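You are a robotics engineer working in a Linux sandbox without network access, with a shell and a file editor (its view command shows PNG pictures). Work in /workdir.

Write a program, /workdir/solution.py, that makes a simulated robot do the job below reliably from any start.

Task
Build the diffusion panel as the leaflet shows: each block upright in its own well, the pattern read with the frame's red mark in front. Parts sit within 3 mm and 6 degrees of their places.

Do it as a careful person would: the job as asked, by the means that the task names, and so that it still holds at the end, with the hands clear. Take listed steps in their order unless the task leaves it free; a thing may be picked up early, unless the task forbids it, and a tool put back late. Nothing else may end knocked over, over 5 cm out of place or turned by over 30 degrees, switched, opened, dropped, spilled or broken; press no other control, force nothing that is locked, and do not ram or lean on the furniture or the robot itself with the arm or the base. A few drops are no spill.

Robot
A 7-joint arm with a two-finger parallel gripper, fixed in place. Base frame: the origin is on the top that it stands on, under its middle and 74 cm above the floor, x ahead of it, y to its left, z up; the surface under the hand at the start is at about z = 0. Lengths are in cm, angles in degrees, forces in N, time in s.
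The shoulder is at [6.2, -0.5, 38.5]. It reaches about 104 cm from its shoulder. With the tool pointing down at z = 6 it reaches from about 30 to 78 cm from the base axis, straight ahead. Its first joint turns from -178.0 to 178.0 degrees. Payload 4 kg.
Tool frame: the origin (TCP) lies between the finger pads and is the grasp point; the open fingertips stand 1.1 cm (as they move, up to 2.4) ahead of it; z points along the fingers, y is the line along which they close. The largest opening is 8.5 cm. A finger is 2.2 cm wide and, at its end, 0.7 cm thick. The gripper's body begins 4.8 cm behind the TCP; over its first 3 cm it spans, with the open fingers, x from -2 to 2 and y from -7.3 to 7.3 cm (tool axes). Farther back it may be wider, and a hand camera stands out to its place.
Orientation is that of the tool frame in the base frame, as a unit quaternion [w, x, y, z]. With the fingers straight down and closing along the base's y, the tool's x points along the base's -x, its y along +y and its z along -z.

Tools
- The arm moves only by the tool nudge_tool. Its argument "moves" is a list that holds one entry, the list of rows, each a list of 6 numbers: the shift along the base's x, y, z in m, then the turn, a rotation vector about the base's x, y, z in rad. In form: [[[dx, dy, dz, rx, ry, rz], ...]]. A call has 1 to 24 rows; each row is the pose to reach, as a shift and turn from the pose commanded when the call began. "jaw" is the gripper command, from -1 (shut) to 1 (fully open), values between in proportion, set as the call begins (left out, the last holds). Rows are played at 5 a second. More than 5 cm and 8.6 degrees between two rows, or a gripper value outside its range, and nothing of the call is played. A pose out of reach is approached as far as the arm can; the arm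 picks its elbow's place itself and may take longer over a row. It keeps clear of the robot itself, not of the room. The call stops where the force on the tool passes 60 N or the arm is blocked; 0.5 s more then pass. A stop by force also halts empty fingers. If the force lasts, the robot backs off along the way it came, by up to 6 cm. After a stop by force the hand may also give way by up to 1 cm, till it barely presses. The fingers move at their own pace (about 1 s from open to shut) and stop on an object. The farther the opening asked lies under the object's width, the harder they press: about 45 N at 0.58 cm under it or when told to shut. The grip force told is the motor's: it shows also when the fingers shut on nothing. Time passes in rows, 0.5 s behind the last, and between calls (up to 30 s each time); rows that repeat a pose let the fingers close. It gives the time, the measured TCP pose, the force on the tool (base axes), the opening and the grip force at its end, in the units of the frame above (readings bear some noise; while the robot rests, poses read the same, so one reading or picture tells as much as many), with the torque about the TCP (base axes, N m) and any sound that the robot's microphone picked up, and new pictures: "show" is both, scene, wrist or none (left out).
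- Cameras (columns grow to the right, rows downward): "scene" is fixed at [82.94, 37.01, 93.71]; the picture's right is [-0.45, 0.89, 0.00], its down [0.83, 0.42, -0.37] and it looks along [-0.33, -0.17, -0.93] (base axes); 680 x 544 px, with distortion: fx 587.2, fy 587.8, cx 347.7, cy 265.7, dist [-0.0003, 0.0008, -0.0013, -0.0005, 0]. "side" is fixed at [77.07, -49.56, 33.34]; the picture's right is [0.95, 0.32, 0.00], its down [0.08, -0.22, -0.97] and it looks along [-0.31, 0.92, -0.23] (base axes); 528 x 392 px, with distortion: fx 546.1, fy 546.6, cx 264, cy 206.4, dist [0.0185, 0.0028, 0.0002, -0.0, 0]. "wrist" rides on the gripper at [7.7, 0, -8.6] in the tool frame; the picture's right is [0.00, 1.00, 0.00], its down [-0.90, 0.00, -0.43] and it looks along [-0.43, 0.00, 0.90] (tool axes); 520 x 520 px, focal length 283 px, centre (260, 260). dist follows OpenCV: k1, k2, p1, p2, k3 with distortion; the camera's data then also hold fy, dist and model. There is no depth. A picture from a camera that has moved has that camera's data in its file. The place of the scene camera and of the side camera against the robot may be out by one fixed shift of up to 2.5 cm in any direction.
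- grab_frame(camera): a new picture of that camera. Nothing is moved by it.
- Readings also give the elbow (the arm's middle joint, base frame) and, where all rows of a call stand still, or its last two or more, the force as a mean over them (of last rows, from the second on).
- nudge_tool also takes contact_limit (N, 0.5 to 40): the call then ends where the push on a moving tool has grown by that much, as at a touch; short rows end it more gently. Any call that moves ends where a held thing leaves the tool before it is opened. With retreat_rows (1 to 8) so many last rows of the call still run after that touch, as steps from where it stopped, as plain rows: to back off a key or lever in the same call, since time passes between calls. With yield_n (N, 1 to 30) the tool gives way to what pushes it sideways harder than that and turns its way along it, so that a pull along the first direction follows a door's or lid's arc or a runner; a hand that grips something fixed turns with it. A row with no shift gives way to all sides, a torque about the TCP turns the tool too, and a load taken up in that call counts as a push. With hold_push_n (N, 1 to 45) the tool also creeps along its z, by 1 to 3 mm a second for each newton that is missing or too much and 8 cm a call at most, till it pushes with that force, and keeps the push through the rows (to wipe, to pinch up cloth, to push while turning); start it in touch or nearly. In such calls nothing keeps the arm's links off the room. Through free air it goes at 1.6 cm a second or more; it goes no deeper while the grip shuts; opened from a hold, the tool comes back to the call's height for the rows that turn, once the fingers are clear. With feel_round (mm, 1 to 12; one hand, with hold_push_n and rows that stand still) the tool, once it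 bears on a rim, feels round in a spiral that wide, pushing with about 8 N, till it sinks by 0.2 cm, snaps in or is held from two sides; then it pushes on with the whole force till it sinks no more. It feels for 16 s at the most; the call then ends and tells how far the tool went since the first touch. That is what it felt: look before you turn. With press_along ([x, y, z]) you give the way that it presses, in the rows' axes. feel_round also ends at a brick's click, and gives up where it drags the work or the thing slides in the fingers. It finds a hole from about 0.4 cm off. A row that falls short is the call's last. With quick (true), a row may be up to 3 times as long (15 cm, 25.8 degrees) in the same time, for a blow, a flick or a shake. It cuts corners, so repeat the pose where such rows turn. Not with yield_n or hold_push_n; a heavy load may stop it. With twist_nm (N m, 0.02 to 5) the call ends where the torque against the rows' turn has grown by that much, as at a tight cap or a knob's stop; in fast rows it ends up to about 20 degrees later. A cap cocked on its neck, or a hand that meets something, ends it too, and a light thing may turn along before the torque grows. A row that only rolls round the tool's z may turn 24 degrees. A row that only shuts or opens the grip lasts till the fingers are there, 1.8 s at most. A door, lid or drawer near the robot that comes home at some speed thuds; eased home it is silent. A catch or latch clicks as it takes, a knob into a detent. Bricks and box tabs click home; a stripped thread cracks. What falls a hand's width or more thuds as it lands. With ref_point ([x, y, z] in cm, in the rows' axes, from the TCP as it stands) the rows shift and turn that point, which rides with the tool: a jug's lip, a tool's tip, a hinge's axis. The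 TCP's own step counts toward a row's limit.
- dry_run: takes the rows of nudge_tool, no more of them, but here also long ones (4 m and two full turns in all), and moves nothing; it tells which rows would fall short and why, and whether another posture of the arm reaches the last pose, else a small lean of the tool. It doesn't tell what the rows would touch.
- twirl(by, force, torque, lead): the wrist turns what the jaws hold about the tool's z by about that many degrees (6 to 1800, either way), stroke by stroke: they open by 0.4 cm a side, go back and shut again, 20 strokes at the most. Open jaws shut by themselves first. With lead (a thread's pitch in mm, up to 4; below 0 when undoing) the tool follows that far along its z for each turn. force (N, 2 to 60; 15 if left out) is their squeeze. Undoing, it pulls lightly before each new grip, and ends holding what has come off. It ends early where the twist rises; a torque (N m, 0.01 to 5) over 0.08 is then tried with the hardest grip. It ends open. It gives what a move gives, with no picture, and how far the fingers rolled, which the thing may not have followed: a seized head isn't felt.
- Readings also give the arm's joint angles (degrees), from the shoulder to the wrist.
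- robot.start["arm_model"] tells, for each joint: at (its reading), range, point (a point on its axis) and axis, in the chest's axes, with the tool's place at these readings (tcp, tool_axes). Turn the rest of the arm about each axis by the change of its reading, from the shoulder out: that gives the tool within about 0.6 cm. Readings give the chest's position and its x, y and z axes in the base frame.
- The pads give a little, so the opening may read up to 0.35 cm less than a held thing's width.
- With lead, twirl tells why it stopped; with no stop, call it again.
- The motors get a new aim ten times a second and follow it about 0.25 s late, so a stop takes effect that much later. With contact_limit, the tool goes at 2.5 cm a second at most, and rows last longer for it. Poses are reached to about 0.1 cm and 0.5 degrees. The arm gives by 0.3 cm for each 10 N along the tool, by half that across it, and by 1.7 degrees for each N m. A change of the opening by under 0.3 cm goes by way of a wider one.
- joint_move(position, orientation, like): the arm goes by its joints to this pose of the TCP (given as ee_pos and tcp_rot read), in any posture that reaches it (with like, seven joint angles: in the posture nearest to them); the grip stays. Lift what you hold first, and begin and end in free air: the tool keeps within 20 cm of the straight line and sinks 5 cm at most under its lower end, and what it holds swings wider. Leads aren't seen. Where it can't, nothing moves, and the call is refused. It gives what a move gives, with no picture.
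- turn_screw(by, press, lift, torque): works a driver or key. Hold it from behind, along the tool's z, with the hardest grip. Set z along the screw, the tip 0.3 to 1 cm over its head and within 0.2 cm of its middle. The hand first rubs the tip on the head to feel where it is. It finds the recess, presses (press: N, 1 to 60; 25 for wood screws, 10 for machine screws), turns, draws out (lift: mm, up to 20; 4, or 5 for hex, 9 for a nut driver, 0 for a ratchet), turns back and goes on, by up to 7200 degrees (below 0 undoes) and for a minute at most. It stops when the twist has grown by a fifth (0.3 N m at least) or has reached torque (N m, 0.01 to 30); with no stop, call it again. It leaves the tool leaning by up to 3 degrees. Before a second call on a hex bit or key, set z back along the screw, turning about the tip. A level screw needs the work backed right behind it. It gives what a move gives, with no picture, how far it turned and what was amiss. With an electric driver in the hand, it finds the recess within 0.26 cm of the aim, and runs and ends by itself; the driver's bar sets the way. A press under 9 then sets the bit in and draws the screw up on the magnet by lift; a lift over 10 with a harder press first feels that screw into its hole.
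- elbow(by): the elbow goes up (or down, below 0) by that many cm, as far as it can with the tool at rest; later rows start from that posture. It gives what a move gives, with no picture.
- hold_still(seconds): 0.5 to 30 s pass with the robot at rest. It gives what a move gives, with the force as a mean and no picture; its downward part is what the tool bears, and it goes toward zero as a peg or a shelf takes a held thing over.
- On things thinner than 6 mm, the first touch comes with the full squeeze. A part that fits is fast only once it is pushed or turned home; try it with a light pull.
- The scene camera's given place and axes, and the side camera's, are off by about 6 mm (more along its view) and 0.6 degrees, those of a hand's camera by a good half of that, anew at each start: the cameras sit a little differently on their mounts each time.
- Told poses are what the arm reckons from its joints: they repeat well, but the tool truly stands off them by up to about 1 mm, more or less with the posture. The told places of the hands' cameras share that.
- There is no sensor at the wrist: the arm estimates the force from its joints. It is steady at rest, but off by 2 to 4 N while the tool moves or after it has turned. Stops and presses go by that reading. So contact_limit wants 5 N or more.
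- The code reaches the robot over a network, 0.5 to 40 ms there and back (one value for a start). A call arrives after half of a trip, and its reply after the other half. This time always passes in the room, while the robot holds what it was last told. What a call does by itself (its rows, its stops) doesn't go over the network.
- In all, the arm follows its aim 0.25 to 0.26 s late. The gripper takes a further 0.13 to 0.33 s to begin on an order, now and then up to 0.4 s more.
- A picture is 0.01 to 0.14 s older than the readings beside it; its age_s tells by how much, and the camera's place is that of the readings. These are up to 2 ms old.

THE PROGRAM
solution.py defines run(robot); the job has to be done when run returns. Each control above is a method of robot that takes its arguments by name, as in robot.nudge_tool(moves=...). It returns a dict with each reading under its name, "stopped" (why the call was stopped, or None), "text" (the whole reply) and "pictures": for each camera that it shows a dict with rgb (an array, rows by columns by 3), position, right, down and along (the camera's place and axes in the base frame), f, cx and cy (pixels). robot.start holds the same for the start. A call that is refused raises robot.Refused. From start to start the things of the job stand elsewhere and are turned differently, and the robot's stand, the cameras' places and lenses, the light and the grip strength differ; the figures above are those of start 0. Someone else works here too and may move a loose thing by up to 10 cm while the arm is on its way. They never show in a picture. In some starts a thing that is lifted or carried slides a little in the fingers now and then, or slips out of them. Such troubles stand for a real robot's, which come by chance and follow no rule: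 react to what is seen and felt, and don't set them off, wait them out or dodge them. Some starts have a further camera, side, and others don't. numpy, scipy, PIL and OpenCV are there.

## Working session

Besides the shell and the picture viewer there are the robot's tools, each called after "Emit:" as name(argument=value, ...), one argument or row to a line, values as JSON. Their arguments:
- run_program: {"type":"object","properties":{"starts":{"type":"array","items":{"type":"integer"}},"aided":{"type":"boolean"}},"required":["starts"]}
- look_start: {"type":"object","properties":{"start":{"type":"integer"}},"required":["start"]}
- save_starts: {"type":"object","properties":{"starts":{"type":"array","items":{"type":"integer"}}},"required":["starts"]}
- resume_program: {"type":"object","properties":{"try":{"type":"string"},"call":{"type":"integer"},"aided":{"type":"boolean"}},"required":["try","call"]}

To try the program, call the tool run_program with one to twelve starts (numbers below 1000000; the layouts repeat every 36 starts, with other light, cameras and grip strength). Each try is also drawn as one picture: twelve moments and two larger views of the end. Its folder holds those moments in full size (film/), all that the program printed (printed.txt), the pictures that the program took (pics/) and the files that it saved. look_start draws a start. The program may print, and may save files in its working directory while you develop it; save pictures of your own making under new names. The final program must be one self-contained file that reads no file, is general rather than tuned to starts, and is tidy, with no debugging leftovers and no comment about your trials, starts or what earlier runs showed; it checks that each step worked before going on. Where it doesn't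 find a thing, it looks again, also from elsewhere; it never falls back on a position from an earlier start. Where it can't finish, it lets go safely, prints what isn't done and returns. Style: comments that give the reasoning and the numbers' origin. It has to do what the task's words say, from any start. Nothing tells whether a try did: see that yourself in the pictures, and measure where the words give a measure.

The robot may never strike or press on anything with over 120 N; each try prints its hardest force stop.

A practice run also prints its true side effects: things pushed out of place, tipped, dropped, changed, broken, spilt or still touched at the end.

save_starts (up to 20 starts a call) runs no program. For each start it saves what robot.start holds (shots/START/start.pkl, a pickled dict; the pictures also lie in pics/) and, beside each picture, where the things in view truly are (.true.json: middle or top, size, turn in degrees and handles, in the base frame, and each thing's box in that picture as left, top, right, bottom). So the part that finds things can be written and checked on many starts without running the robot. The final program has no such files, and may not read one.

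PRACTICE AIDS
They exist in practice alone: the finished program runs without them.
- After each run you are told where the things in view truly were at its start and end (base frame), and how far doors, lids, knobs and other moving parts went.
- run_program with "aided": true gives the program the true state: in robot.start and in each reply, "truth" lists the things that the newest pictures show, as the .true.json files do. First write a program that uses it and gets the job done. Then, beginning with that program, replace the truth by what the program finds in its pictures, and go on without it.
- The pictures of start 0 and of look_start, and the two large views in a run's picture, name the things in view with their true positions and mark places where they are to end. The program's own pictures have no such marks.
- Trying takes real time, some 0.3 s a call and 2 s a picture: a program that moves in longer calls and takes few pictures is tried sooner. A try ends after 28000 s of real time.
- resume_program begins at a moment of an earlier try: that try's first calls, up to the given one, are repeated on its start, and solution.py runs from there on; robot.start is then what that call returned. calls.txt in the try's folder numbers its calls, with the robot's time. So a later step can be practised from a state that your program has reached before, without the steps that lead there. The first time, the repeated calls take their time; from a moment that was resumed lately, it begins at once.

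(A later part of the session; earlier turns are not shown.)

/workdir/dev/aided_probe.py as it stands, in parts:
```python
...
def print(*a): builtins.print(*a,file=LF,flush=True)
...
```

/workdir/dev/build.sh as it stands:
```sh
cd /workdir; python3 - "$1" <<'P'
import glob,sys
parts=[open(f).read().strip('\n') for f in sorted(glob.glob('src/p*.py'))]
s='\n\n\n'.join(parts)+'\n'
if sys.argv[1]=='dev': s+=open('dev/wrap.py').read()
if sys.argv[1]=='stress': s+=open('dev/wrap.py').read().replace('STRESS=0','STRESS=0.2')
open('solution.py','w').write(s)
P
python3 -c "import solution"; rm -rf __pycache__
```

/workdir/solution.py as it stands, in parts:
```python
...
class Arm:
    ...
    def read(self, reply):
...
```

View /workdir/dev/a.png

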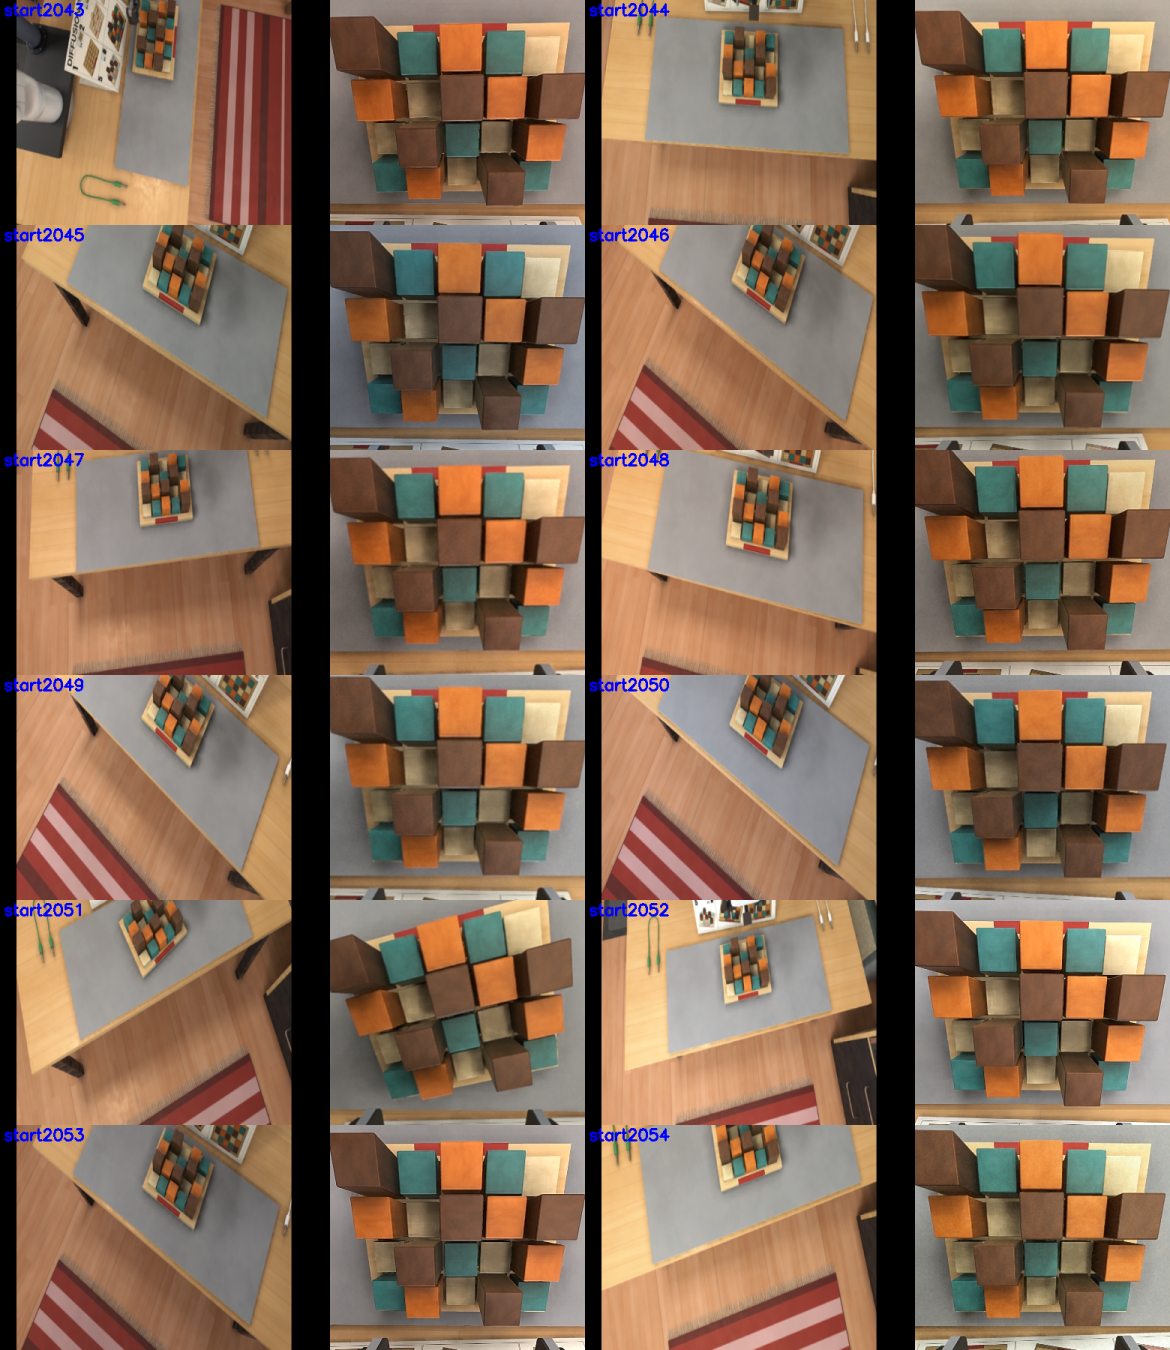

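```bash
cd /workdir && sed -n 1,385p src/p2_vision.py
```

```text
# ------------------------------------------------------------------------------------- pictures

def ramp(x, zero, one):
    return np.clip((x - zero) / (one - zero), 0, 1)


def hues(rgb, cast=(0.0, 0.0)):
    """ln(R/G) and ln(G/B): shade leaves them alone, and a colour cast only shifts them."""
    logs = np.log(rgb + 4)
    return logs[..., 0] - logs[..., 1] - cast[0], logs[..., 1] - logs[..., 2] - cast[1]


def is_red(rgb):
    a, b = hues(rgb)
    return (a > 0.55) & (b < 0.4 * a)


def block_colours(rgb, cast):
    """How well each pixel suits each kind, from 0 to 1.

    Against the grey mat the hues are about: cream (0.10, 0.25), teal (-0.6, 0.03), orange
    (0.55, 0.72), brown (0.33, 0.27), and bare wood (0.19, 0.36).  Bright light clips first the red
    and then the green, which turns cream into white and orange into yellow.
    """
    a, b = hues(rgb, cast)
    red, green = rgb[..., 0], rgb[..., 1]
    cream = ramp(b, 0.09, 0.14) * ramp(a, -0.14, -0.08) * ramp(a - 0.15 * b, 0.105, 0.075)
    cream = np.maximum(cream * ramp(green, 45, 60), ramp(green, 240, 250))
    cream *= 1 - ramp(red, 245, 252) * ramp(b, 0.26, 0.31)
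    teal = ramp(a, -0.12, -0.22) * ramp(b, 0.32, 0.22)
    orange = ramp(b, 0.33, 0.43) * ramp(b - 0.5 * a, 0.0, 0.1) * ramp(a - 0.25 * b, 0.18, 0.24)
    yellow = np.maximum(ramp(b, 0.4, 0.47) * ramp(green, 218, 205), 0.6 * ramp(b, 0.3, 0.36) * ramp(green, 246, 238))
    orange = np.maximum(orange, ramp(red, 245, 252) * yellow)
    brown = (ramp(a, 0.07, 0.13) * ramp(a, 0.56, 0.48) * ramp(b - 1.2 * a, 0.05, -0.02)
             * ramp(b, 0.5, 0.4) * ramp(b - 0.3 * a, -0.03, 0.03) * ramp(green, 185, 165))
    return np.stack([cream, teal, orange, brown]).astype(np.float32)


def camera_pose(picture):
    axes = np.stack([picture["right"], picture["down"], picture["along"]], 1)
    return np.array(picture["position"], float), turn(turn_vector(axes))


def tool_pose(picture):
    """The tool's pose from the hand camera's, which is told more finely than the tool's own."""
    position, axes = camera_pose(picture)
    axes = axes @ CAMERA_AXES.T
    return position - axes @ CAMERA_AT, axes


def remounted(pose, error):
    """A camera's pose, shifted and turned in its own axes."""
    position, axes = pose
    return position + axes @ error[:3], axes @ turn(error[3:])


class View:
    """A picture with its camera, and a record of what known things cover which pixels."""

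    def __init__(self, picture, opening=None, mount=np.zeros(6), cast=(0.0, 0.0)):
        self.picture, self.opening = picture, opening
        self.rgb = np.asarray(picture["rgb"], np.float32)
        self.shape = self.rgb.shape[:2]
        self.focal = picture["f"]
        self.middle = np.array([picture["cx"], picture["cy"]]) - 0.5
        self.told = camera_pose(picture)
        self.eye, self.axes = remounted(self.told, mount)
        self.cast = cast
        self.hand = []
        if opening is not None:
            self.tool = tool_pose(picture)
            self.hand = [box.carried(*self.tool) for box in hand_boxes(opening) if box.centre[2] > -8]
        self.cover([])

    def adjusted(self, mount, cast):
        return View(self.picture, self.opening, mount, cast)

    @cached_property
    def smooth(self):
        return cv2.GaussianBlur(self.rgb, (0, 0), 0.9)

    @cached_property
    def colours(self):
        return block_colours(self.smooth, self.cast)

    def project(self, points, pose=None):
        eye, axes = pose or (self.eye, self.axes)
        q = (points - eye) @ axes
        return q[..., :2] / np.maximum(q[..., 2:], 0.1) * self.focal + self.middle, q[..., 2]

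    def rays(self, pixels):
        """Directions through these pixels, of length 1 along the camera's axis."""
        return (pixels - self.middle) / self.focal @ self.axes[:, :2].T + self.axes[:, 2]

    def index(self, pixels):
        """Flat indices of pixels.  Those outside fall on the border, which counts as hidden."""
        column, row = (np.clip(pixels[..., k] + 0.5, 0, self.shape[1 - k] - 1).astype(int) for k in (0, 1))
        return row * self.shape[1] + column

    def cover(self, boxes, afresh=True):
        """Draw the hand and these boxes into maps of depth, tag and kind."""
        if afresh:
            self.depth = np.full(self.shape, -np.inf, np.float32)
            self.depth[3:-3, 3:-3] = np.inf
            self.tag, self.kind = np.zeros(self.shape, np.int32), np.full(self.shape, -1, np.int8)
            boxes = self.hand + list(boxes)
        for box in boxes:
            outline, _ = self.project(box.corners())
            u0, v0 = np.clip(outline.min(0), 0, self.shape[::-1]).astype(int)
            u1, v1 = np.clip(outline.max(0) + 2, 0, self.shape[::-1]).astype(int)
            u = ((np.arange(u0, u1) - self.middle[0]) / self.focal).astype(np.float32)
            v = ((np.arange(v0, v1) - self.middle[1]) / self.focal).astype(np.float32)[:, None]
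            enter, leave = 0.0, np.inf
            for way, start, half in zip((box.axes.T @ self.axes).tolist(), box.local(self.eye).tolist(),
                                        box.half.tolist()):
                with np.errstate(divide="ignore", invalid="ignore"):
                    pace = 1 / (u * way[0] + v * way[1] + way[2])
                    enter = np.maximum(enter, -start * pace - half * abs(pace))
                    leave = np.minimum(leave, -start * pace + half * abs(pace))
            patch = np.s_[v0:v1, u0:u1]
            hit = (enter < leave) & (enter < self.depth[patch])
            self.depth[patch][hit] = enter[hit]
            self.tag[patch][hit], self.kind[patch][hit] = box.tag, box.kind

    def sees(self, index, depth, thing=None):
        """Whether nothing known, other than the thing itself, stands before these points."""
        clear = self.depth.ravel()[index] > depth - 0.4
        return clear if thing is None else clear | (self.tag.ravel()[index] == thing.tag)

    def flatten(self, sheet, scale):
        """The picture laid onto a box's middle plane (x to the right, y up), and where it is valid."""
        width, height = (2 * sheet.half[:2] * scale).astype(int)
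        grid = np.stack(np.meshgrid(np.arange(width), np.arange(height)), -1)
        pixels, depth = self.project(on_sheet(sheet, grid, scale))
        return resample(self.smooth, pixels, cv2.INTER_LINEAR), self.sees(self.index(pixels), depth, sheet)


def resample(image, pixels, method=cv2.INTER_CUBIC):
    return cv2.remap(image, pixels.astype(np.float32), None, method)


def on_sheet(sheet, pixels, scale):
    """Where the pixels of a flattened picture lie."""
    offset = (np.asarray(pixels) / scale - sheet.half[:2]) * [1, -1]
    return sheet.centre + offset @ sheet.axes[:, :2].T


def patches(mask, sheet, scale):
    """A flattened mask's patches, largest first: the rectangle round each (long side x), its area."""
    contours, _ = cv2.findContours(mask.astype(np.uint8), cv2.RETR_EXTERNAL, cv2.CHAIN_APPROX_SIMPLE)
    for contour in sorted(contours, key=cv2.contourArea, reverse=True):
        area = cv2.contourArea(contour) / scale ** 2
        if area > 1:
            points = on_sheet(sheet, cv2.boxPoints(cv2.minAreaRect(contour)), scale)
            short, long = sorted((points[1] - points[0], points[2] - points[1]), key=np.linalg.norm)
            normal = sheet.axes[:, 2]
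            axes = np.stack([unit(long), np.cross(normal, unit(long)), normal], 1)
            yield Box(points.mean(0), axes, (np.linalg.norm(long) / 2, np.linalg.norm(short) / 2, 0)), area


def opened(mask, size):
    return cv2.morphologyEx(mask.astype(np.uint8), cv2.MORPH_OPEN, np.ones((size, size), np.uint8))


# -------------------------------------------------------------------- fitting boxes to pictures

def trace(view, thing, reach):
    """Find the thing's edges in the picture, up to `reach` pixels from where they should be.

    Gives, for each edge point in view: the point, the edge's inward normal in the picture, and how
    far along that the edge was found (nan if there is none).
    """
    points, along, inward = thing.edges(view.eye)
    points, along, inward = thing.world(points), along @ thing.axes.T, inward @ thing.axes.T
    pixels, depth = view.project(points)
    tangent = unit(view.project(points + 0.01 * along)[0] - pixels)
    normal = tangent[:, ::-1] * [1, -1]
    normal *= np.sign(((view.project(points + 0.01 * inward)[0] - pixels) * normal).sum(1))[:, None]
    is_block = thing.kind >= 0
    seen = np.isfinite(view.depth.ravel()[view.index(pixels)].clip(max=0))
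    for shift in (2.5, 5) if is_block else (-3, 3):
        seen &= view.sees(view.index(pixels + shift * normal), depth, thing)
    # Right beside a nearer block, the edge that shows may be that block's.
    outside = view.index(pixels - 2 * normal)
    seen &= view.sees(outside, depth, thing) | (view.kind.ravel()[outside] < 0)
    points, pixels, tangent, normal = points[seen], pixels[seen], tangent[seen], normal[seen]
    if not len(points):
        return points, normal, np.zeros(0)

    # Profiles across the edge in half pixels; averaging along the edge takes out the grain.
    steps = np.arange(-reach - 1, reach + 1.1, 0.5)
    across = pixels[:, None] + normal[:, None] * steps[:, None]
    profile = np.mean([resample(view.rgb, across + s * tangent[:, None]) for s in range(-2, 3)], 0)
    rise = profile[:, 2:] - profile[:, :-2]
    slope = np.sqrt((rise ** 2).mean(2)) if is_block else rise.mean(2)
    before, peak, after = slope[:, :-2], slope[:, 1:-1], slope[:, 2:]
    merit = ((peak > 2.5) & (peak >= before) & (peak > after)) * abs(peak) / (abs(peak) + 12)
    merit *= np.exp(-0.5 * (steps[2:-2] / reach) ** 2)
    if is_block:
        def beside(image, shift):
            return resample(image, across[:, 2:-2] + shift * normal[:, None], cv2.INTER_LINEAR)

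        # The block's colour should end at the edge.  Its shadow has its hue too, but is far darker.
        face = beside(view.smooth, 5).sum(-1) + 1
        inner, outer = (beside(view.colours[thing.kind], 2.5 * s)
                        * ramp(beside(view.smooth, 1.5 * s).sum(-1) / face, 0.4, 0.7) for s in (1, -1))
        merit *= 0.15 + inner * (1 - 0.6 * outer)
    best = np.arange(len(points)), merit.argmax(1)
    bend = np.minimum(before[best] - 2 * peak[best] + after[best], -1e-6)
    offset = steps[2:-2][best[1]] + 0.25 * (before[best] - after[best]) / bend
    return points, normal, np.where(merit[best] > 0, offset, np.nan)


def fit(thing, views, play, reaches=(5, 3, 2), axes=np.eye(3)):
    """Move the thing until its edges lie on those in the pictures.

    `play` tells how far it may well be off: three shifts and three turns, in the given axes.
    """
    basis = np.kron(np.eye(2), axes) * play
    moved = np.zeros(6)
    start = thing
    for reach in reaches:
        slopes, offsets = [], []
        for view in views:
            points, normal, offset = trace(view, thing, reach)
            found = np.isfinite(offset)
            q, normal = (points[found] - view.eye) @ view.axes, normal[found]
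            pull = np.c_[normal, -(normal * q[:, :2]).sum(1) / q[:, 2]] * view.focal / q[:, 2:] @ view.axes.T
            slopes.append(np.c_[pull, np.cross(points[found] - thing.centre, pull)] @ basis)
            offsets.append(offset[found])
        slopes, offsets = np.vstack(slopes), np.concatenate(offsets)
        step = np.zeros(6)
        for softness in np.geomspace(reach, 0.2 * reach, 6):    # stray edges count less and less
            weighted = slopes.T / (1 + ((offsets - slopes @ step) / softness) ** 2)
            step = np.linalg.solve(weighted @ slopes + np.eye(6), weighted @ offsets - moved)
        moved += step
        change = basis @ moved
        thing = start.at(start.centre + change[:3], turn(change[3:]) @ start.axes)
    return thing


def support(thing, views, tolerance=1.2):
    """The share of the thing's edge points that have an edge on them, and how many are in view."""
    offsets = np.concatenate([trace(view, thing, np.ceil(tolerance))[2] for view in views])
    return np.sum(np.abs(offsets) < tolerance) / max(len(offsets), 1), len(offsets)


def match(block, centres, axes, views, margin):
    """For many poses at once: how much of the block has its colour, and how well that ends at its outline."""
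    face_a, face_b = np.repeat(EDGE_FACE_A, 3, 0), np.repeat(EDGE_FACE_B, 3, 0)
    spots = (EDGE_ALONG[:, None] * np.array([-0.75, 0, 0.75])[:, None]).reshape(-1, 3) * block.half
    inner, outer = (centres[:, None] + (spots + (face_a + face_b) * (block.half + s * margin))
                    @ axes.transpose(0, 2, 1) for s in (-1, 1))
    sums = np.zeros((4, len(centres)))
    for view in views:
        eye = np.einsum("ni,nij->nj", view.eye - centres, axes)
        on_outline = (eye @ face_a.T > abs(face_a) @ block.half) != (eye @ face_b.T > abs(face_b) @ block.half)
        pixels, depth = view.project(inner)
        i, o = view.index(pixels), view.index(view.project(outer)[0])
        colour, rgb = view.colours[block.kind].ravel(), view.smooth.reshape(-1, 3)
        # Pixels of another block of the same colour tell nothing about this one.
        twin_i, twin_o = ((view.kind.ravel()[k] == block.kind) & (view.tag.ravel()[k] != block.tag) for k in (i, o))
        seen = view.sees(i, depth, block) & ~twin_i
        on_outline &= seen & ~twin_o
        alike = 0.4 + 0.6 * ramp(np.abs(rgb[i] - rgb[o]).max(-1), 35, 10)
        sums += [(seen * colour[i]).sum(1), seen.sum(1),
                 (on_outline * (colour[i] - colour[o] * alike)).sum(1), on_outline.sum(1)]
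    # The added counts keep a pose that is mostly hidden from scoring well.
    return sums[0] / (sums[1] + 1), sums[2] / (sums[3] + 2)


def settle(block, centres, axes, views, play, frame_axes=np.eye(3), rounds=8):
    """Breed the given poses, within `play`, into the one that matches the colours best."""
    rng = np.random.default_rng(0)
    count = min(len(centres), 400)
    for scale in np.geomspace(1, 0.12, rounds):
        fill, outline = match(block, centres, axes, views, 0.1 + 0.5 * scale * min(1, max(play[:3])))
        best = np.argsort(-(fill + outline))[:count // 10]
        parents = np.resize(best, count)
        jitter = rng.normal(size=(count, 6)) * play * scale
        jitter[:len(best)] = 0
        centres = centres[parents] + jitter[:, :3] @ frame_axes.T
        axes = turn(jitter[:, 3:] @ frame_axes.T) @ axes[parents]
    return block.at(centres[0], axes[0])


def credit(block, views, tolerance=1.2):
    """How far the pictures bear a block out, from 0 to 1; None if they hardly show the place."""
    share, count = support(block, views, tolerance)
    if count < 12:
        return None
    fill, _ = match(block, block.centre[None], block.axes[None], views, 0.4)
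    return share * ramp(fill[0], 0.3, 0.7)


def is_in_view(block, views):
    return sum(support(block, [view])[1] >= 12 for view in views) >= 2


def is_gone(block, view):
    """Whether most of the block's place is in view, and shows neither its colour nor its outline."""
    share, count = support(block, [view], 3)
    if count < 0.6 * len(block.edges(view.eye)[0]):
        return False
    return share < 0.9 and match(block, block.centre[None], block.axes[None], [view], 0.4)[0][0] < 0.4


# What a fit may change: of a thing that stands on a known level, and of one that may lie anyhow.
STANDING = np.array([1.0, 1.0, 0, 0, 0, 0.3])
ANYHOW = np.array([1.0, 1.0, 1.0, 0.4, 0.4, 0.4])
# True poses have nearly all of their outline on edges, false ones seldom over half.
CERTAIN, SURE, BELIEVED = 0.86, 0.78, 0.62


# ------------------------------------------------------------------------------- finding things

def find_frame(view, mat_z=TABLE_Z + 0.5, load=()):
    """The frame, from a red bar of the mark's size that has the grid of wells beside it.

    `load` holds the blocks that are in the frame already, in its axes; they hide parts of the grid.
    """
    scale = 5
    middle = view.eye - view.axes[:, 2] * view.eye[2] / min(view.axes[2, 2], -0.3)
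    ground = Box((*middle[:2], mat_z + FRAME_SIZE[2]), np.eye(3), (70, 70, 0))
    rgb, valid = view.flatten(ground, scale)
    best, best_share = None, 0.55
    for bar, _ in patches(opened(is_red(rgb) & valid, 2), ground, scale):
        if abs(2 * bar.half[0] - MARK_LENGTH) > 1.5 or bar.half[1] > 1.6:
            continue
        pixel = view.project(bar.centre)[1] / view.focal
        for axes in (bar.axes, bar.axes * [-1, -1, 1]):
            frame = Frame(bar.centre + axes @ [0, MARK_OFFSET, -FRAME_SIZE[2] / 2], axes)
            view.cover([block.carried(frame.centre, frame.axes) for block in load])
            reaches = np.ceil([0.9 / pixel, 0.6 / pixel, 3, 2])
            frame = fit(frame, [view], np.array([1, 1, 1, 0.01, 0.01, 0.1]), reaches)
            share, count = support(frame, [view])
            if count > 150 - 5 * len(load) and share > best_share:
                best, best_share = frame, share
    return best and best.at(best.centre, turn(UP * bearing(best.axes[:, 0])))


def follow_frame(views, frame, load, others):
    """Fit the frame anew, with the blocks in it; if it is no longer there, search the views for it."""
    best, best_share = frame, 0.4
    for guess in filter(None, itertools.chain([frame], (find_frame(view, frame.mat_z, load) for view in views))):
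        guess = frame.at((*guess.centre[:2], frame.centre[2]), guess.axes)
        for reaches in ((9, 7, 5), (3, 2)):
            for view in views:
                view.cover(others + [block.carried(guess.centre, guess.axes) for block in load])
            guess = fit(guess, views, STANDING, reaches)
        share, _ = support(guess, views, 1.5)
        if share > best_share:
            best, best_share = guess, share
        if share > BELIEVED:
            break
    return best


def colour_cast(view, frame):
    """The hues of the grey mat round the frame."""
    ring = Box(frame.centre - UP * frame.half[2], frame.axes, (*(frame.half[:2] + 3), 0)).skin(0.5)
    pixels, depth = view.project(ring[frame.distance(ring) > 1.5])
    index = view.index(pixels)
    a, b = hues(view.smooth.reshape(-1, 3)[index[view.sees(index, depth)]])
    grey = np.hypot(a, b) < np.percentile(np.hypot(a, b), 20) + 0.08
    return np.median(a[grey]), np.median(b[grey])


def find_mat(views, frame):
    """The grey rectangle that the frame stands on; failing that, a wide strip across the arm's way."""
    scale = 2
    ground = Box((*frame.centre[:2], frame.mat_z), np.eye(3), (65, 65, 0))
    votes = 0
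    for view in views:
        rgb, valid = view.flatten(ground, scale)
        grey = (np.hypot(*hues(rgb, view.cast)) < 0.12) & (rgb[..., 1] > 45)
        votes = votes + valid * np.where(grey, 2 * (rgb[..., 0] < 250), -1)    # glare looks grey on anything
    grey = opened(votes > 0, 5)
    places = on_sheet(ground, np.moveaxis(np.indices(grey.shape)[::-1], 0, -1), scale)
    for part, _ in patches(grey, ground, scale):
        if part.distance(ground.centre) < 1:
            # A row of blocks with its shade can cut an end off, so gaps of up to 8 cm are bridged.
            strip = grey * (np.abs(part.local(places)[..., 1]) < part.half[1] + 0.3)
            whole = cv2.morphologyEx(strip, cv2.MORPH_CLOSE, np.ones((8 * scale + 1,) * 2, np.uint8))
            mat, _ = next(patches(whole, ground, scale))
```

```bash
cd /workdir && sed -n '559,$p' src/p2_vision.py
```

```text
def guesses(kind, seed, floor, views, standing, rng):
    """The poses round a seed that suit the colours best: upright, flat on any face, and at any slant."""
    block = Block(kind, (*seed[:2], floor + LENGTHS[kind] / 2), np.eye(3))
    play = np.array([0.5, 0.5, 0, 0, 0, 0.2])
    yaws = turn(UP * rng.uniform(0, 90 * DEG, (1200, 1)))
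    yield settle(block, block.centre + rng.normal(size=(150, 3)) * play[:3], yaws[:150], views, play, rounds=5)
    if not standing:
        for axes in (yaws @ np.tile(CUBE_TURNS, (50, 1, 1)), Rotation.random(1200, rng).as_matrix()):
            centres = seed + rng.normal(size=(1200, 3)) * LENGTHS[kind] / 6
            yield settle(block, centres, axes, views, 0.7 * ANYHOW, rounds=12)


def find_blocks(views, wanted, mat, solids, standing, least_credit):
    """Find up to wanted[kind] more blocks: standing on the mat, or else lying anyhow within 15 cm of it.

    Places whose pixels have a block's colour in all views, and belong to no known block, are the
    seeds; round each, many poses are tried.  The views must be covered with the known things.
    """
    floor, rng, found = mat.top(), np.random.default_rng(0), []
    ticks = [np.arange(-h, h, 0.8) for h in mat.half[:2] + (0 if standing else 15)]
    grid = mat.world(np.stack(np.meshgrid(*ticks, mat.half[2] + np.arange(0.3, 14.5, 0.8), indexing="ij"), -1))
    free = np.ones(grid.shape[:3], bool)
    for box in solids:
        free &= box.distance(grid) > 0.5
    projected = [(view.index(pixels), depth) for view in views for pixels, depth in [view.project(grid)]]
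    for kind in reversed(range(len(KINDS))):        # the tall ones first, as they hide the others
        if wanted[kind] <= 0:
            continue
        shown = votes = 0
        for view, (index, depth) in zip(views, projected):
            behind = view.kind.ravel()[index]       # the print has all the blocks' colours
            seen = view.sees(index, depth) & (behind != kind) & (behind != Leaflet.kind)
            shown, votes = shown + seen, votes + seen * view.colours[kind].ravel()[index]
        solid = free * ramp(votes / (shown + 0.3), 0.55, 0.85) * (shown >= (1 if standing else 2))
        if standing:
            solid = solid[:, :, :int(LENGTHS[kind] / 0.8)].mean(2, keepdims=True)
        places, missing, failures = grid[:, :, :solid.shape[2]], wanted[kind], 0
        while missing and failures < 5:
            bulk = ndimage.uniform_filter(solid, 3)
            if bulk.max() < 0.35:
                break
            seed = places.reshape(-1, 3)[bulk.argmax()]
            belief, block = max((locate(guess, views, solids + found)
                                 for guess in guesses(kind, seed, floor, views, standing, rng)), key=lambda b: b[0])
            witnesses = sum((credit(block, [view]) or 0) > BELIEVED for view in views)
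            if belief > least_credit and witnesses >= 2:
                found.append(block)
                missing -= 1
                for view in views:
                    view.cover([block], afresh=False)
                solid = solid * (block.distance(places) > 0.8)
            else:
                failures += 1
                solid = solid * (np.linalg.norm(places - seed, axis=-1) > 1.8)
    return found


def find_perched(seated, views):
    """The block as it stands tilted in its well, if that suits the views far better than upright."""
    upright, *tilted = (fit(pose, views, 0.05 * ANYHOW, (3, 2)) for pose in (seated, *Frame.perches(seated)))
    best = max(tilted, key=lambda pose: support(pose, views))
    share, count = support(best, views)
    return best if count > 50 and share > max(SURE, support(upright, views)[0] + 0.2) else None


def find_held(view, block):
    """The held block as it now sits; None if the picture doesn't tell.

    The pads fix its y.  One picture tells its distance poorly, so it is taken to have slid straight
    down, if at all, unless a sideways slide or a swing between the pads suits far better.
    """
    def rated(start, play):
        fitted = fit(start, [view], np.array(play), axes=axes)
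        # The ends alone show a slide, and they are short: count them as much as the whole.
        _, normal, offset = trace(view, fitted, 1)
        ends = np.abs(offset[np.abs(normal[:, 1]) > 0.9]) < 0.9
        return min(credit(fitted, [view]) or 0, 0.3 + 0.7 * ends.sum() / max(len(ends), 1)), fitted

    across = view.tool[1][:, 1]
    down = unit(across * across[2] - UP)
    axes = np.stack([np.cross(across, down), across, down], 1)
    centres, poses = block.centre + down * np.linspace(-0.5, 2.5, 200)[:, None], np.tile(block.axes, (200, 1, 1))
    slid, swung = (settle(block, centres, poses, [view], np.array(play), axes)
                   for play in ([0, 0.02, 0.2, 0, 0, 0], [0.3, 0.02, 0.4, 0, 0.08, 0]))
    straight, loose = [0, 0.1, 0.5, 0, 0, 0.005], [0.5, 0.1, 0.5, 0, 0.05, 0.005]
    # With the foot hidden, the pads' shade alone can make the block look narrower, and so farther off.
    doubt = 0.25 if support(block, [view])[1] > 0.9 * len(block.edges(view.eye)[0]) else 0.45
    best, best_value = None, 0
    for start, play, penalty in ((block, straight, 0), (slid, straight, 0.08),
                                 (block, loose, doubt), (swung, loose, doubt)):
        value, fitted = rated(start, play)
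        if value > 0.55 and value - penalty > best_value:
            best, best_value = fitted, value - penalty
    return best
```

```bash
cd /workdir && cat dev/replay.py | head -50; cat > dev/t32.py <<'E'
import pickle,numpy as np
for name,a,b in (('024_start2039',200,214),('025_start2043',165,179),('025_start2051',153,166)):
    log=pickle.load(open(f'runs/{name}/log.pkl','rb')); print(name)
    for k in range(a,b):
        n,kw,r=log[k]; p=np.array(r['ee_pos']); t=r.get('truth') or []
        near=[x for x in t if x['name']=='panel block' and np.linalg.norm(np.array(x['middle'])[:2]-p[:2])<1.5] if r['pictures'] else []
        print(k,n,{q:v for q,v in kw.items() if q not in('moves','show')},p,r['width'],r['force'],(r['stopped'] or '')[:20],[(x['middle'],x['tilt']) for x in near])
E
python3 dev/t32.py | cut -c1-220
```

```text
# usage: python3 dev/replay.py RUN [lastcall] : replays the run's own solution.py against its log, stores the job's state before each picture is used
import sys,pickle,json,cv2,numpy as np,os
run=sys.argv[1]; last=int(sys.argv[2]) if len(sys.argv)>2 else 10**6
src=open(run+'/solution.py').read().split('# ---- dev logging')[0]
exec(src); _run=globals()['run']; run=sys.argv[1]
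log=pickle.load(open(run+'/log.pkl','rb'))
import glob
def picmap(d,log):
    out={}
    for k in ('wrist','scene','side'):
        fs=sorted(glob.glob(f'{d}/pics/*_{k}.png'),key=lambda f:int(f.split('/')[-1].split('_')[0]))
        out.update({(i,k):f for i,f in zip([i for i,l in enumerate(log) if k in l[2]['pictures']],fs)})
    return out
PM=picmap(run,log)
def reply(i):
    r=dict(log[i][2]); r['pictures']={k:dict(p,rgb=cv2.imread(PM[i,k])[:,:,::-1]) for k,p in r['pictures'].items()}; return r
class End(BaseException): pass
class R:
    Refused=KeyError; start=reply(0); n=0
    def __getattr__(s,name):
        def call(**k):
            R.n+=1
            if R.n>=min(len(log),last): raise End
            if 'moves' in k and np.abs(np.array(k['moves'][0][-1])-log[R.n][1]['moves'][0][-1]).max()>2e-3: print('diverged',R.n); raise End
            return reply(R.n)
        return call
states={}
def plain(b): return b and (type(b).__name__,b.kind,b.centre,b.axes,b.half,b.tag)
v0=Job.view
def view(s):
    v=v0(s); b=s.bench
    states[R.n]=dict(mount=s.mount,cast=s.cast,grip=plain(s.grip),frame=plain(b.frame),mat=plain(b.mat),leaflet=plain(b.leaflet),plan=b.plan,placed={w:plain(x) for w,x in b.placed.items()},loose=[plain(x) for x in b.loose],failures=list(b.failures),by=sys._getframe(1).f_code.co_name)
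    return v
Job.view=view
full=open(run+'/solution.py').read()
if 'STRESS=0.' in full:
    import textwrap; STRESS=float(full.split('STRESS=')[1].split()[0]); _sys=sys; robot=R(); L=lambda *a:0
    exec(textwrap.dedent(full[full.index('    if STRESS:\n'):full.index('    try: _run(Proxy())')]))
try: _run(R())
except End: pass
pickle.dump(states,open(run+'/states.pkl','wb')); print(run,len(states),R.n)
024_start2039
200 nudge_tool {'jaw': -1.0} [38.26  1.97  9.44] 3.61 [1.9, -1.8, -0.3]  []
201 nudge_tool {} [38.24  2.08 23.97] 3.61 [1.8, -3.0, -1.6]  []Traceback (most recent call last):
  File "/workdir/dev/t32.py", line 6, in <module>
    near=[x for x in t if x['name']=='panel block' and np.linalg.norm(np.array(x['middle'])[:2]-p[:2])<1.5] if r['pictures'] else []
                                                                               ~^^^^^^^^^^
KeyError: 'middle'
```

```bash
cd /workdir && python3 - <<'E'
import pickle
log=pickle.load(open('runs/024_start2039/log.pkl','rb')); print(log[0][2]['truth'][1])
E
sed -i "s/x\['middle'\]/x.get('position',x.get('pos',x.get('at')))/g" dev/t32.py; python3 dev/t32.py | cut -c1-220
```

```text
{'name': 'panel block', 'centre': [52.3, 2.0, 3.4], 'size': [3.6, 3.6, 5.0], 'yaw': 86.0, 'tilt': 0, 'foot_top_z': [0.9, 5.9]}
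024_start2039
200 nudge_tool {'jaw': -1.0} [38.26  1.97  9.44] 3.61 [1.9, -1.8, -0.3]  []
201 nudge_tool {} [38.24  2.08 23.97] 3.61 [1.8, -3.0, -1.6]  []Traceback (most recent call last):
  File "/workdir/dev/t32.py", line 6, in <module>
    near=[x for x in t if x['name']=='panel block' and np.linalg.norm(np.array(x.get('position',x.get('pos',x.get('at'))))[:2]-p[:2])<1.5] if r['pictures'] else []
                                                                      ~~~~~~~~~~~~~~~~~~~~~~~~~~~~~~~~~~~~~~~~~~~~~~~~~~~~^^^^
IndexError: too many indices for array: array is 0-dimensional, but 1 were indexed
```

```bash
cd /workdir && sed -i "s/x.get('position',x.get('pos',x.get('at')))/x['centre']/g" dev/t32.py; python3 dev/t32.py | cut -c1-200
```

```text
024_start2039
200 nudge_tool {'jaw': -1.0} [38.26  1.97  9.44] 3.61 [1.9, -1.8, -0.3]  []
201 nudge_tool {} [38.24  2.08 23.97] 3.61 [1.8, -3.0, -1.6]  []
202 nudge_tool {} [44.7  31.   21.94] 3.61 [1.2, -0.6, -3.3]  [([44.7, 31.0, 17.9], 1)]
203 nudge_tool {} [44.86 31.05 21.95] 3.61 [0.4, -2.3, 0.4]  []
204 nudge_tool {'contact_limit': 8.0} [44.83 30.99 12.29] 3.61 [1.6, 0.5, -0.8]  [([44.8, 31.0, 8.2], 1)]
205 nudge_tool {'contact_limit': 7.0} [44.82 31.12 11.83] 3.61 [-1.3, 1.1, -1.2] stopped in row 8: th [([44.9, 31.1, 7.8], 0)]
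206 nudge_tool {'contact_limit': 14.0} [44.84 31.15 11.84] 3.61 [-0.6, 0.5, 0.4] stopped in row 5: th [([44.9, 31.2, 7.8], 0)]
207 nudge_tool {} [44.83 31.13 11.82] 3.61 [0.0, 0.5, -0.3]  [([44.9, 31.2, 7.8], 0)]
208 nudge_tool {'hold_push_n': 8, 'feel_round': 4.0, 'press_along': [0, 0, -1]} [44.5  31.02 10.8 ] 3.61 [-0.6, -6.4, 11.0]  []
209 nudge_tool {} [44.5  31.02 10.8 ] 3.61 [-0.6, -6.5, 10.7]  [([44.5, 31.0, 6.9], 1)]
210 nudge_tool {'jaw': np.float64(0.05882352941176472)} [44.5 31.  10.8] 4.51 [-1.1, 1.3, 1.8]  []
211 nudge_tool {} [44.26 31.49 15.34] 4.51 [1.2, -0.4, 0.7]  [([44.5, 30.8, 6.9], 0)]
212 nudge_tool {} [44.3  31.51 15.75] 4.51 [0.2, 1.9, 1.1]  []
213 nudge_tool {'jaw': np.float64(0.22352941176470598)} [38.54 53.34 14.4 ] 5.21 [-0.5, 0.5, 1.7]  []
025_start2043
165 nudge_tool {} [38.18  9.11 20.5 ] 3.59 [0.5, -0.6, -0.5]  []
166 nudge_tool {} [48.72 22.9  19.93] 3.59 [-1.2, -0.2, 0.8]  [([48.9, 22.9, 15.1], 2)]
167 nudge_tool {} [48.72 22.9  19.95] 3.59 [-1.1, -0.2, 0.6]  []
168 nudge_tool {'contact_limit': 8.0} [48.74 22.93 12.36] 3.59 [-0.2, 1.3, -1.1]  [([48.9, 22.9, 7.5], 2)]
169 nudge_tool {'contact_limit': 8.0} [48.74 22.94 12.05] 3.59 [0.1, -0.1, 0.0]  [([48.9, 22.9, 7.2], 2)]
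170 nudge_tool {'contact_limit': 7.0} [48.73 22.95 11.62] 3.59 [-0.4, -0.6, 0.6] stopped in row 7: th [([48.9, 22.9, 6.8], 2)]
171 nudge_tool {'contact_limit': 14.0} [48.69 22.96 11.58] 3.59 [0.3, -1.4, 0.7] stopped in row 6: th [([48.9, 22.9, 6.7], 2)]
172 nudge_tool {} [48.66 22.94 11.54] 3.59 [0.6, -1.6, 0.4]  [([48.8, 22.9, 6.7], 2)]
173 nudge_tool {'hold_push_n': 8, 'feel_round': 4.0, 'press_along': [0, 0, -1]} [48.75 23.   10.66] 3.59 [-5.7, -1.1, 5.1]  []
174 nudge_tool {} [48.75 23.   10.66] 3.59 [-5.7, -1.1, 5.0]  [([48.8, 23.0, 5.9], 1)]
175 nudge_tool {'jaw': np.float64(0.05882352941176472)} [48.74 22.99 10.67] 4.47 [0.1, -1.0, -1.8]  []
176 nudge_tool {} [49.   22.94 13.39] 4.47 [-0.4, -0.1, -1.5]  [([48.7, 22.9, 5.9], 0)]
177 nudge_tool {} [49.07 22.92 13.86] 4.47 [0.3, 0.2, -1.3]  []
178 nudge_tool {'jaw': np.float64(0.22352941176470598)} [46.35 52.7  12.99] 5.21 [0.2, -0.3, -0.3]  [([46.4, 52.8, 4.4], 0)]
025_start2051
153 nudge_tool {'jaw': -1.0} [38.21  9.05  7.55] 3.6 [1.4, 0.7, 0.7]  []
154 nudge_tool {} [38.26  9.   20.51] 3.6 [0.2, 1.9, -1.7]  []
155 nudge_tool {} [51.56 22.68 20.01] 3.6 [1.5, -0.3, 1.4]  [([51.8, 22.7, 16.9], 0)]
156 nudge_tool {} [51.56 22.68 20.03] 3.6 [1.1, -0.3, 1.1]  []
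157 nudge_tool {'contact_limit': 8.0} [51.58 22.7  10.54] 3.6 [-1.7, 2.5, -1.0]  [([51.8, 22.7, 7.4], 0)]
158 nudge_tool {'contact_limit': 7.0} [51.52 22.66  9.9 ] 3.6 [0.6, -0.4, 0.3] stopped in row 9: th [([51.7, 22.7, 6.8], 0)]
159 nudge_tool {'contact_limit': 14.0} [51.51 22.66  9.89] 3.6 [-1.5, -0.2, 1.6] stopped in row 5: th [([51.7, 22.7, 6.8], 0)]
160 nudge_tool {} [51.5  22.66  9.88] 3.6 [-1.4, -0.1, 1.5]  [([51.7, 22.7, 6.8], 0)]
161 nudge_tool {'hold_push_n': 8, 'feel_round': 4.0, 'press_along': [0, 0, -1]} [51.55 22.65  9.03] 3.6 [1.2, -0.9, 0.0] stopped in row 3: it []
162 nudge_tool {} [51.55 22.65  9.03] 3.6 [1.5, -1.0, -0.1]  [([51.7, 22.7, 5.9], 0)]
163 nudge_tool {'jaw': np.float64(0.05882352941176472)} [51.54 22.65  9.03] 4.52 [1.3, -0.6, -0.8]  []
164 nudge_tool {} [51.55 22.65 14.03] 4.52 [2.2, -0.3, -0.2]  [([51.7, 22.7, 5.9], 0)]
165 nudge_tool {'jaw': np.float64(0.22352941176470598)} [46.17  0.36 13.12] 5.2 [0.8, -1.8, -0.5]  []
```

```bash
cd /workdir && bash dev/build.sh && wc -l solution.py && awk 'length>120' solution.py | wc -l && grep -n -i -E "truth|open\(|pickle|imwrite|start [0-9]|TODO|debug|trial|STRESS" solution.py; python3 - <<'E'
import ast,re,collections
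s=open('/workdir/solution.py').read(); t=ast.parse(s)
names=[n.name for n in ast.walk(t) if isinstance(n,(ast.FunctionDef,ast.ClassDef))]+[n.id for n in ast.walk(t) if isinstance(n,ast.Name) and isinstance(n.ctx,ast.Store)]+[a.asname or a.name for n in ast.walk(t) if isinstance(n,(ast.Import,ast.ImportFrom)) for a in n.names]
used={n.id for n in ast.walk(t) if isinstance(n,ast.Name) and isinstance(n.ctx,ast.Load)}|{n.attr for n in ast.walk(t) if isinstance(n,ast.Attribute)}
print('unused',set(names)-used)
E
tail -15 solution.py; md5sum solution.py
```

```text
1830 solution.py
0
unused {'run', '_'}
        self.arm.go(reachable(raised(self.arm.pose, max(HIGH - self.arm.pose[0][2], 0))), 2.5)


def run(robot):
    job = Job(robot)
    for part in (job.work, job.finish):
        try:
            part()
        except Exception as error:      # whatever it is, the hand has to let go and the outcome be told
            print(f"Giving up, after {error!r}.")
    empty = [well for well in Frame.wells if well not in job.bench.placed]
    if empty:
        print(f"Not done: no block in the wells {empty} (row from the back, column from the left).")
    else:
        print("The panel is built.")
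04edb83a8bb8ba2b778dd74019c51f44  solution.py
```

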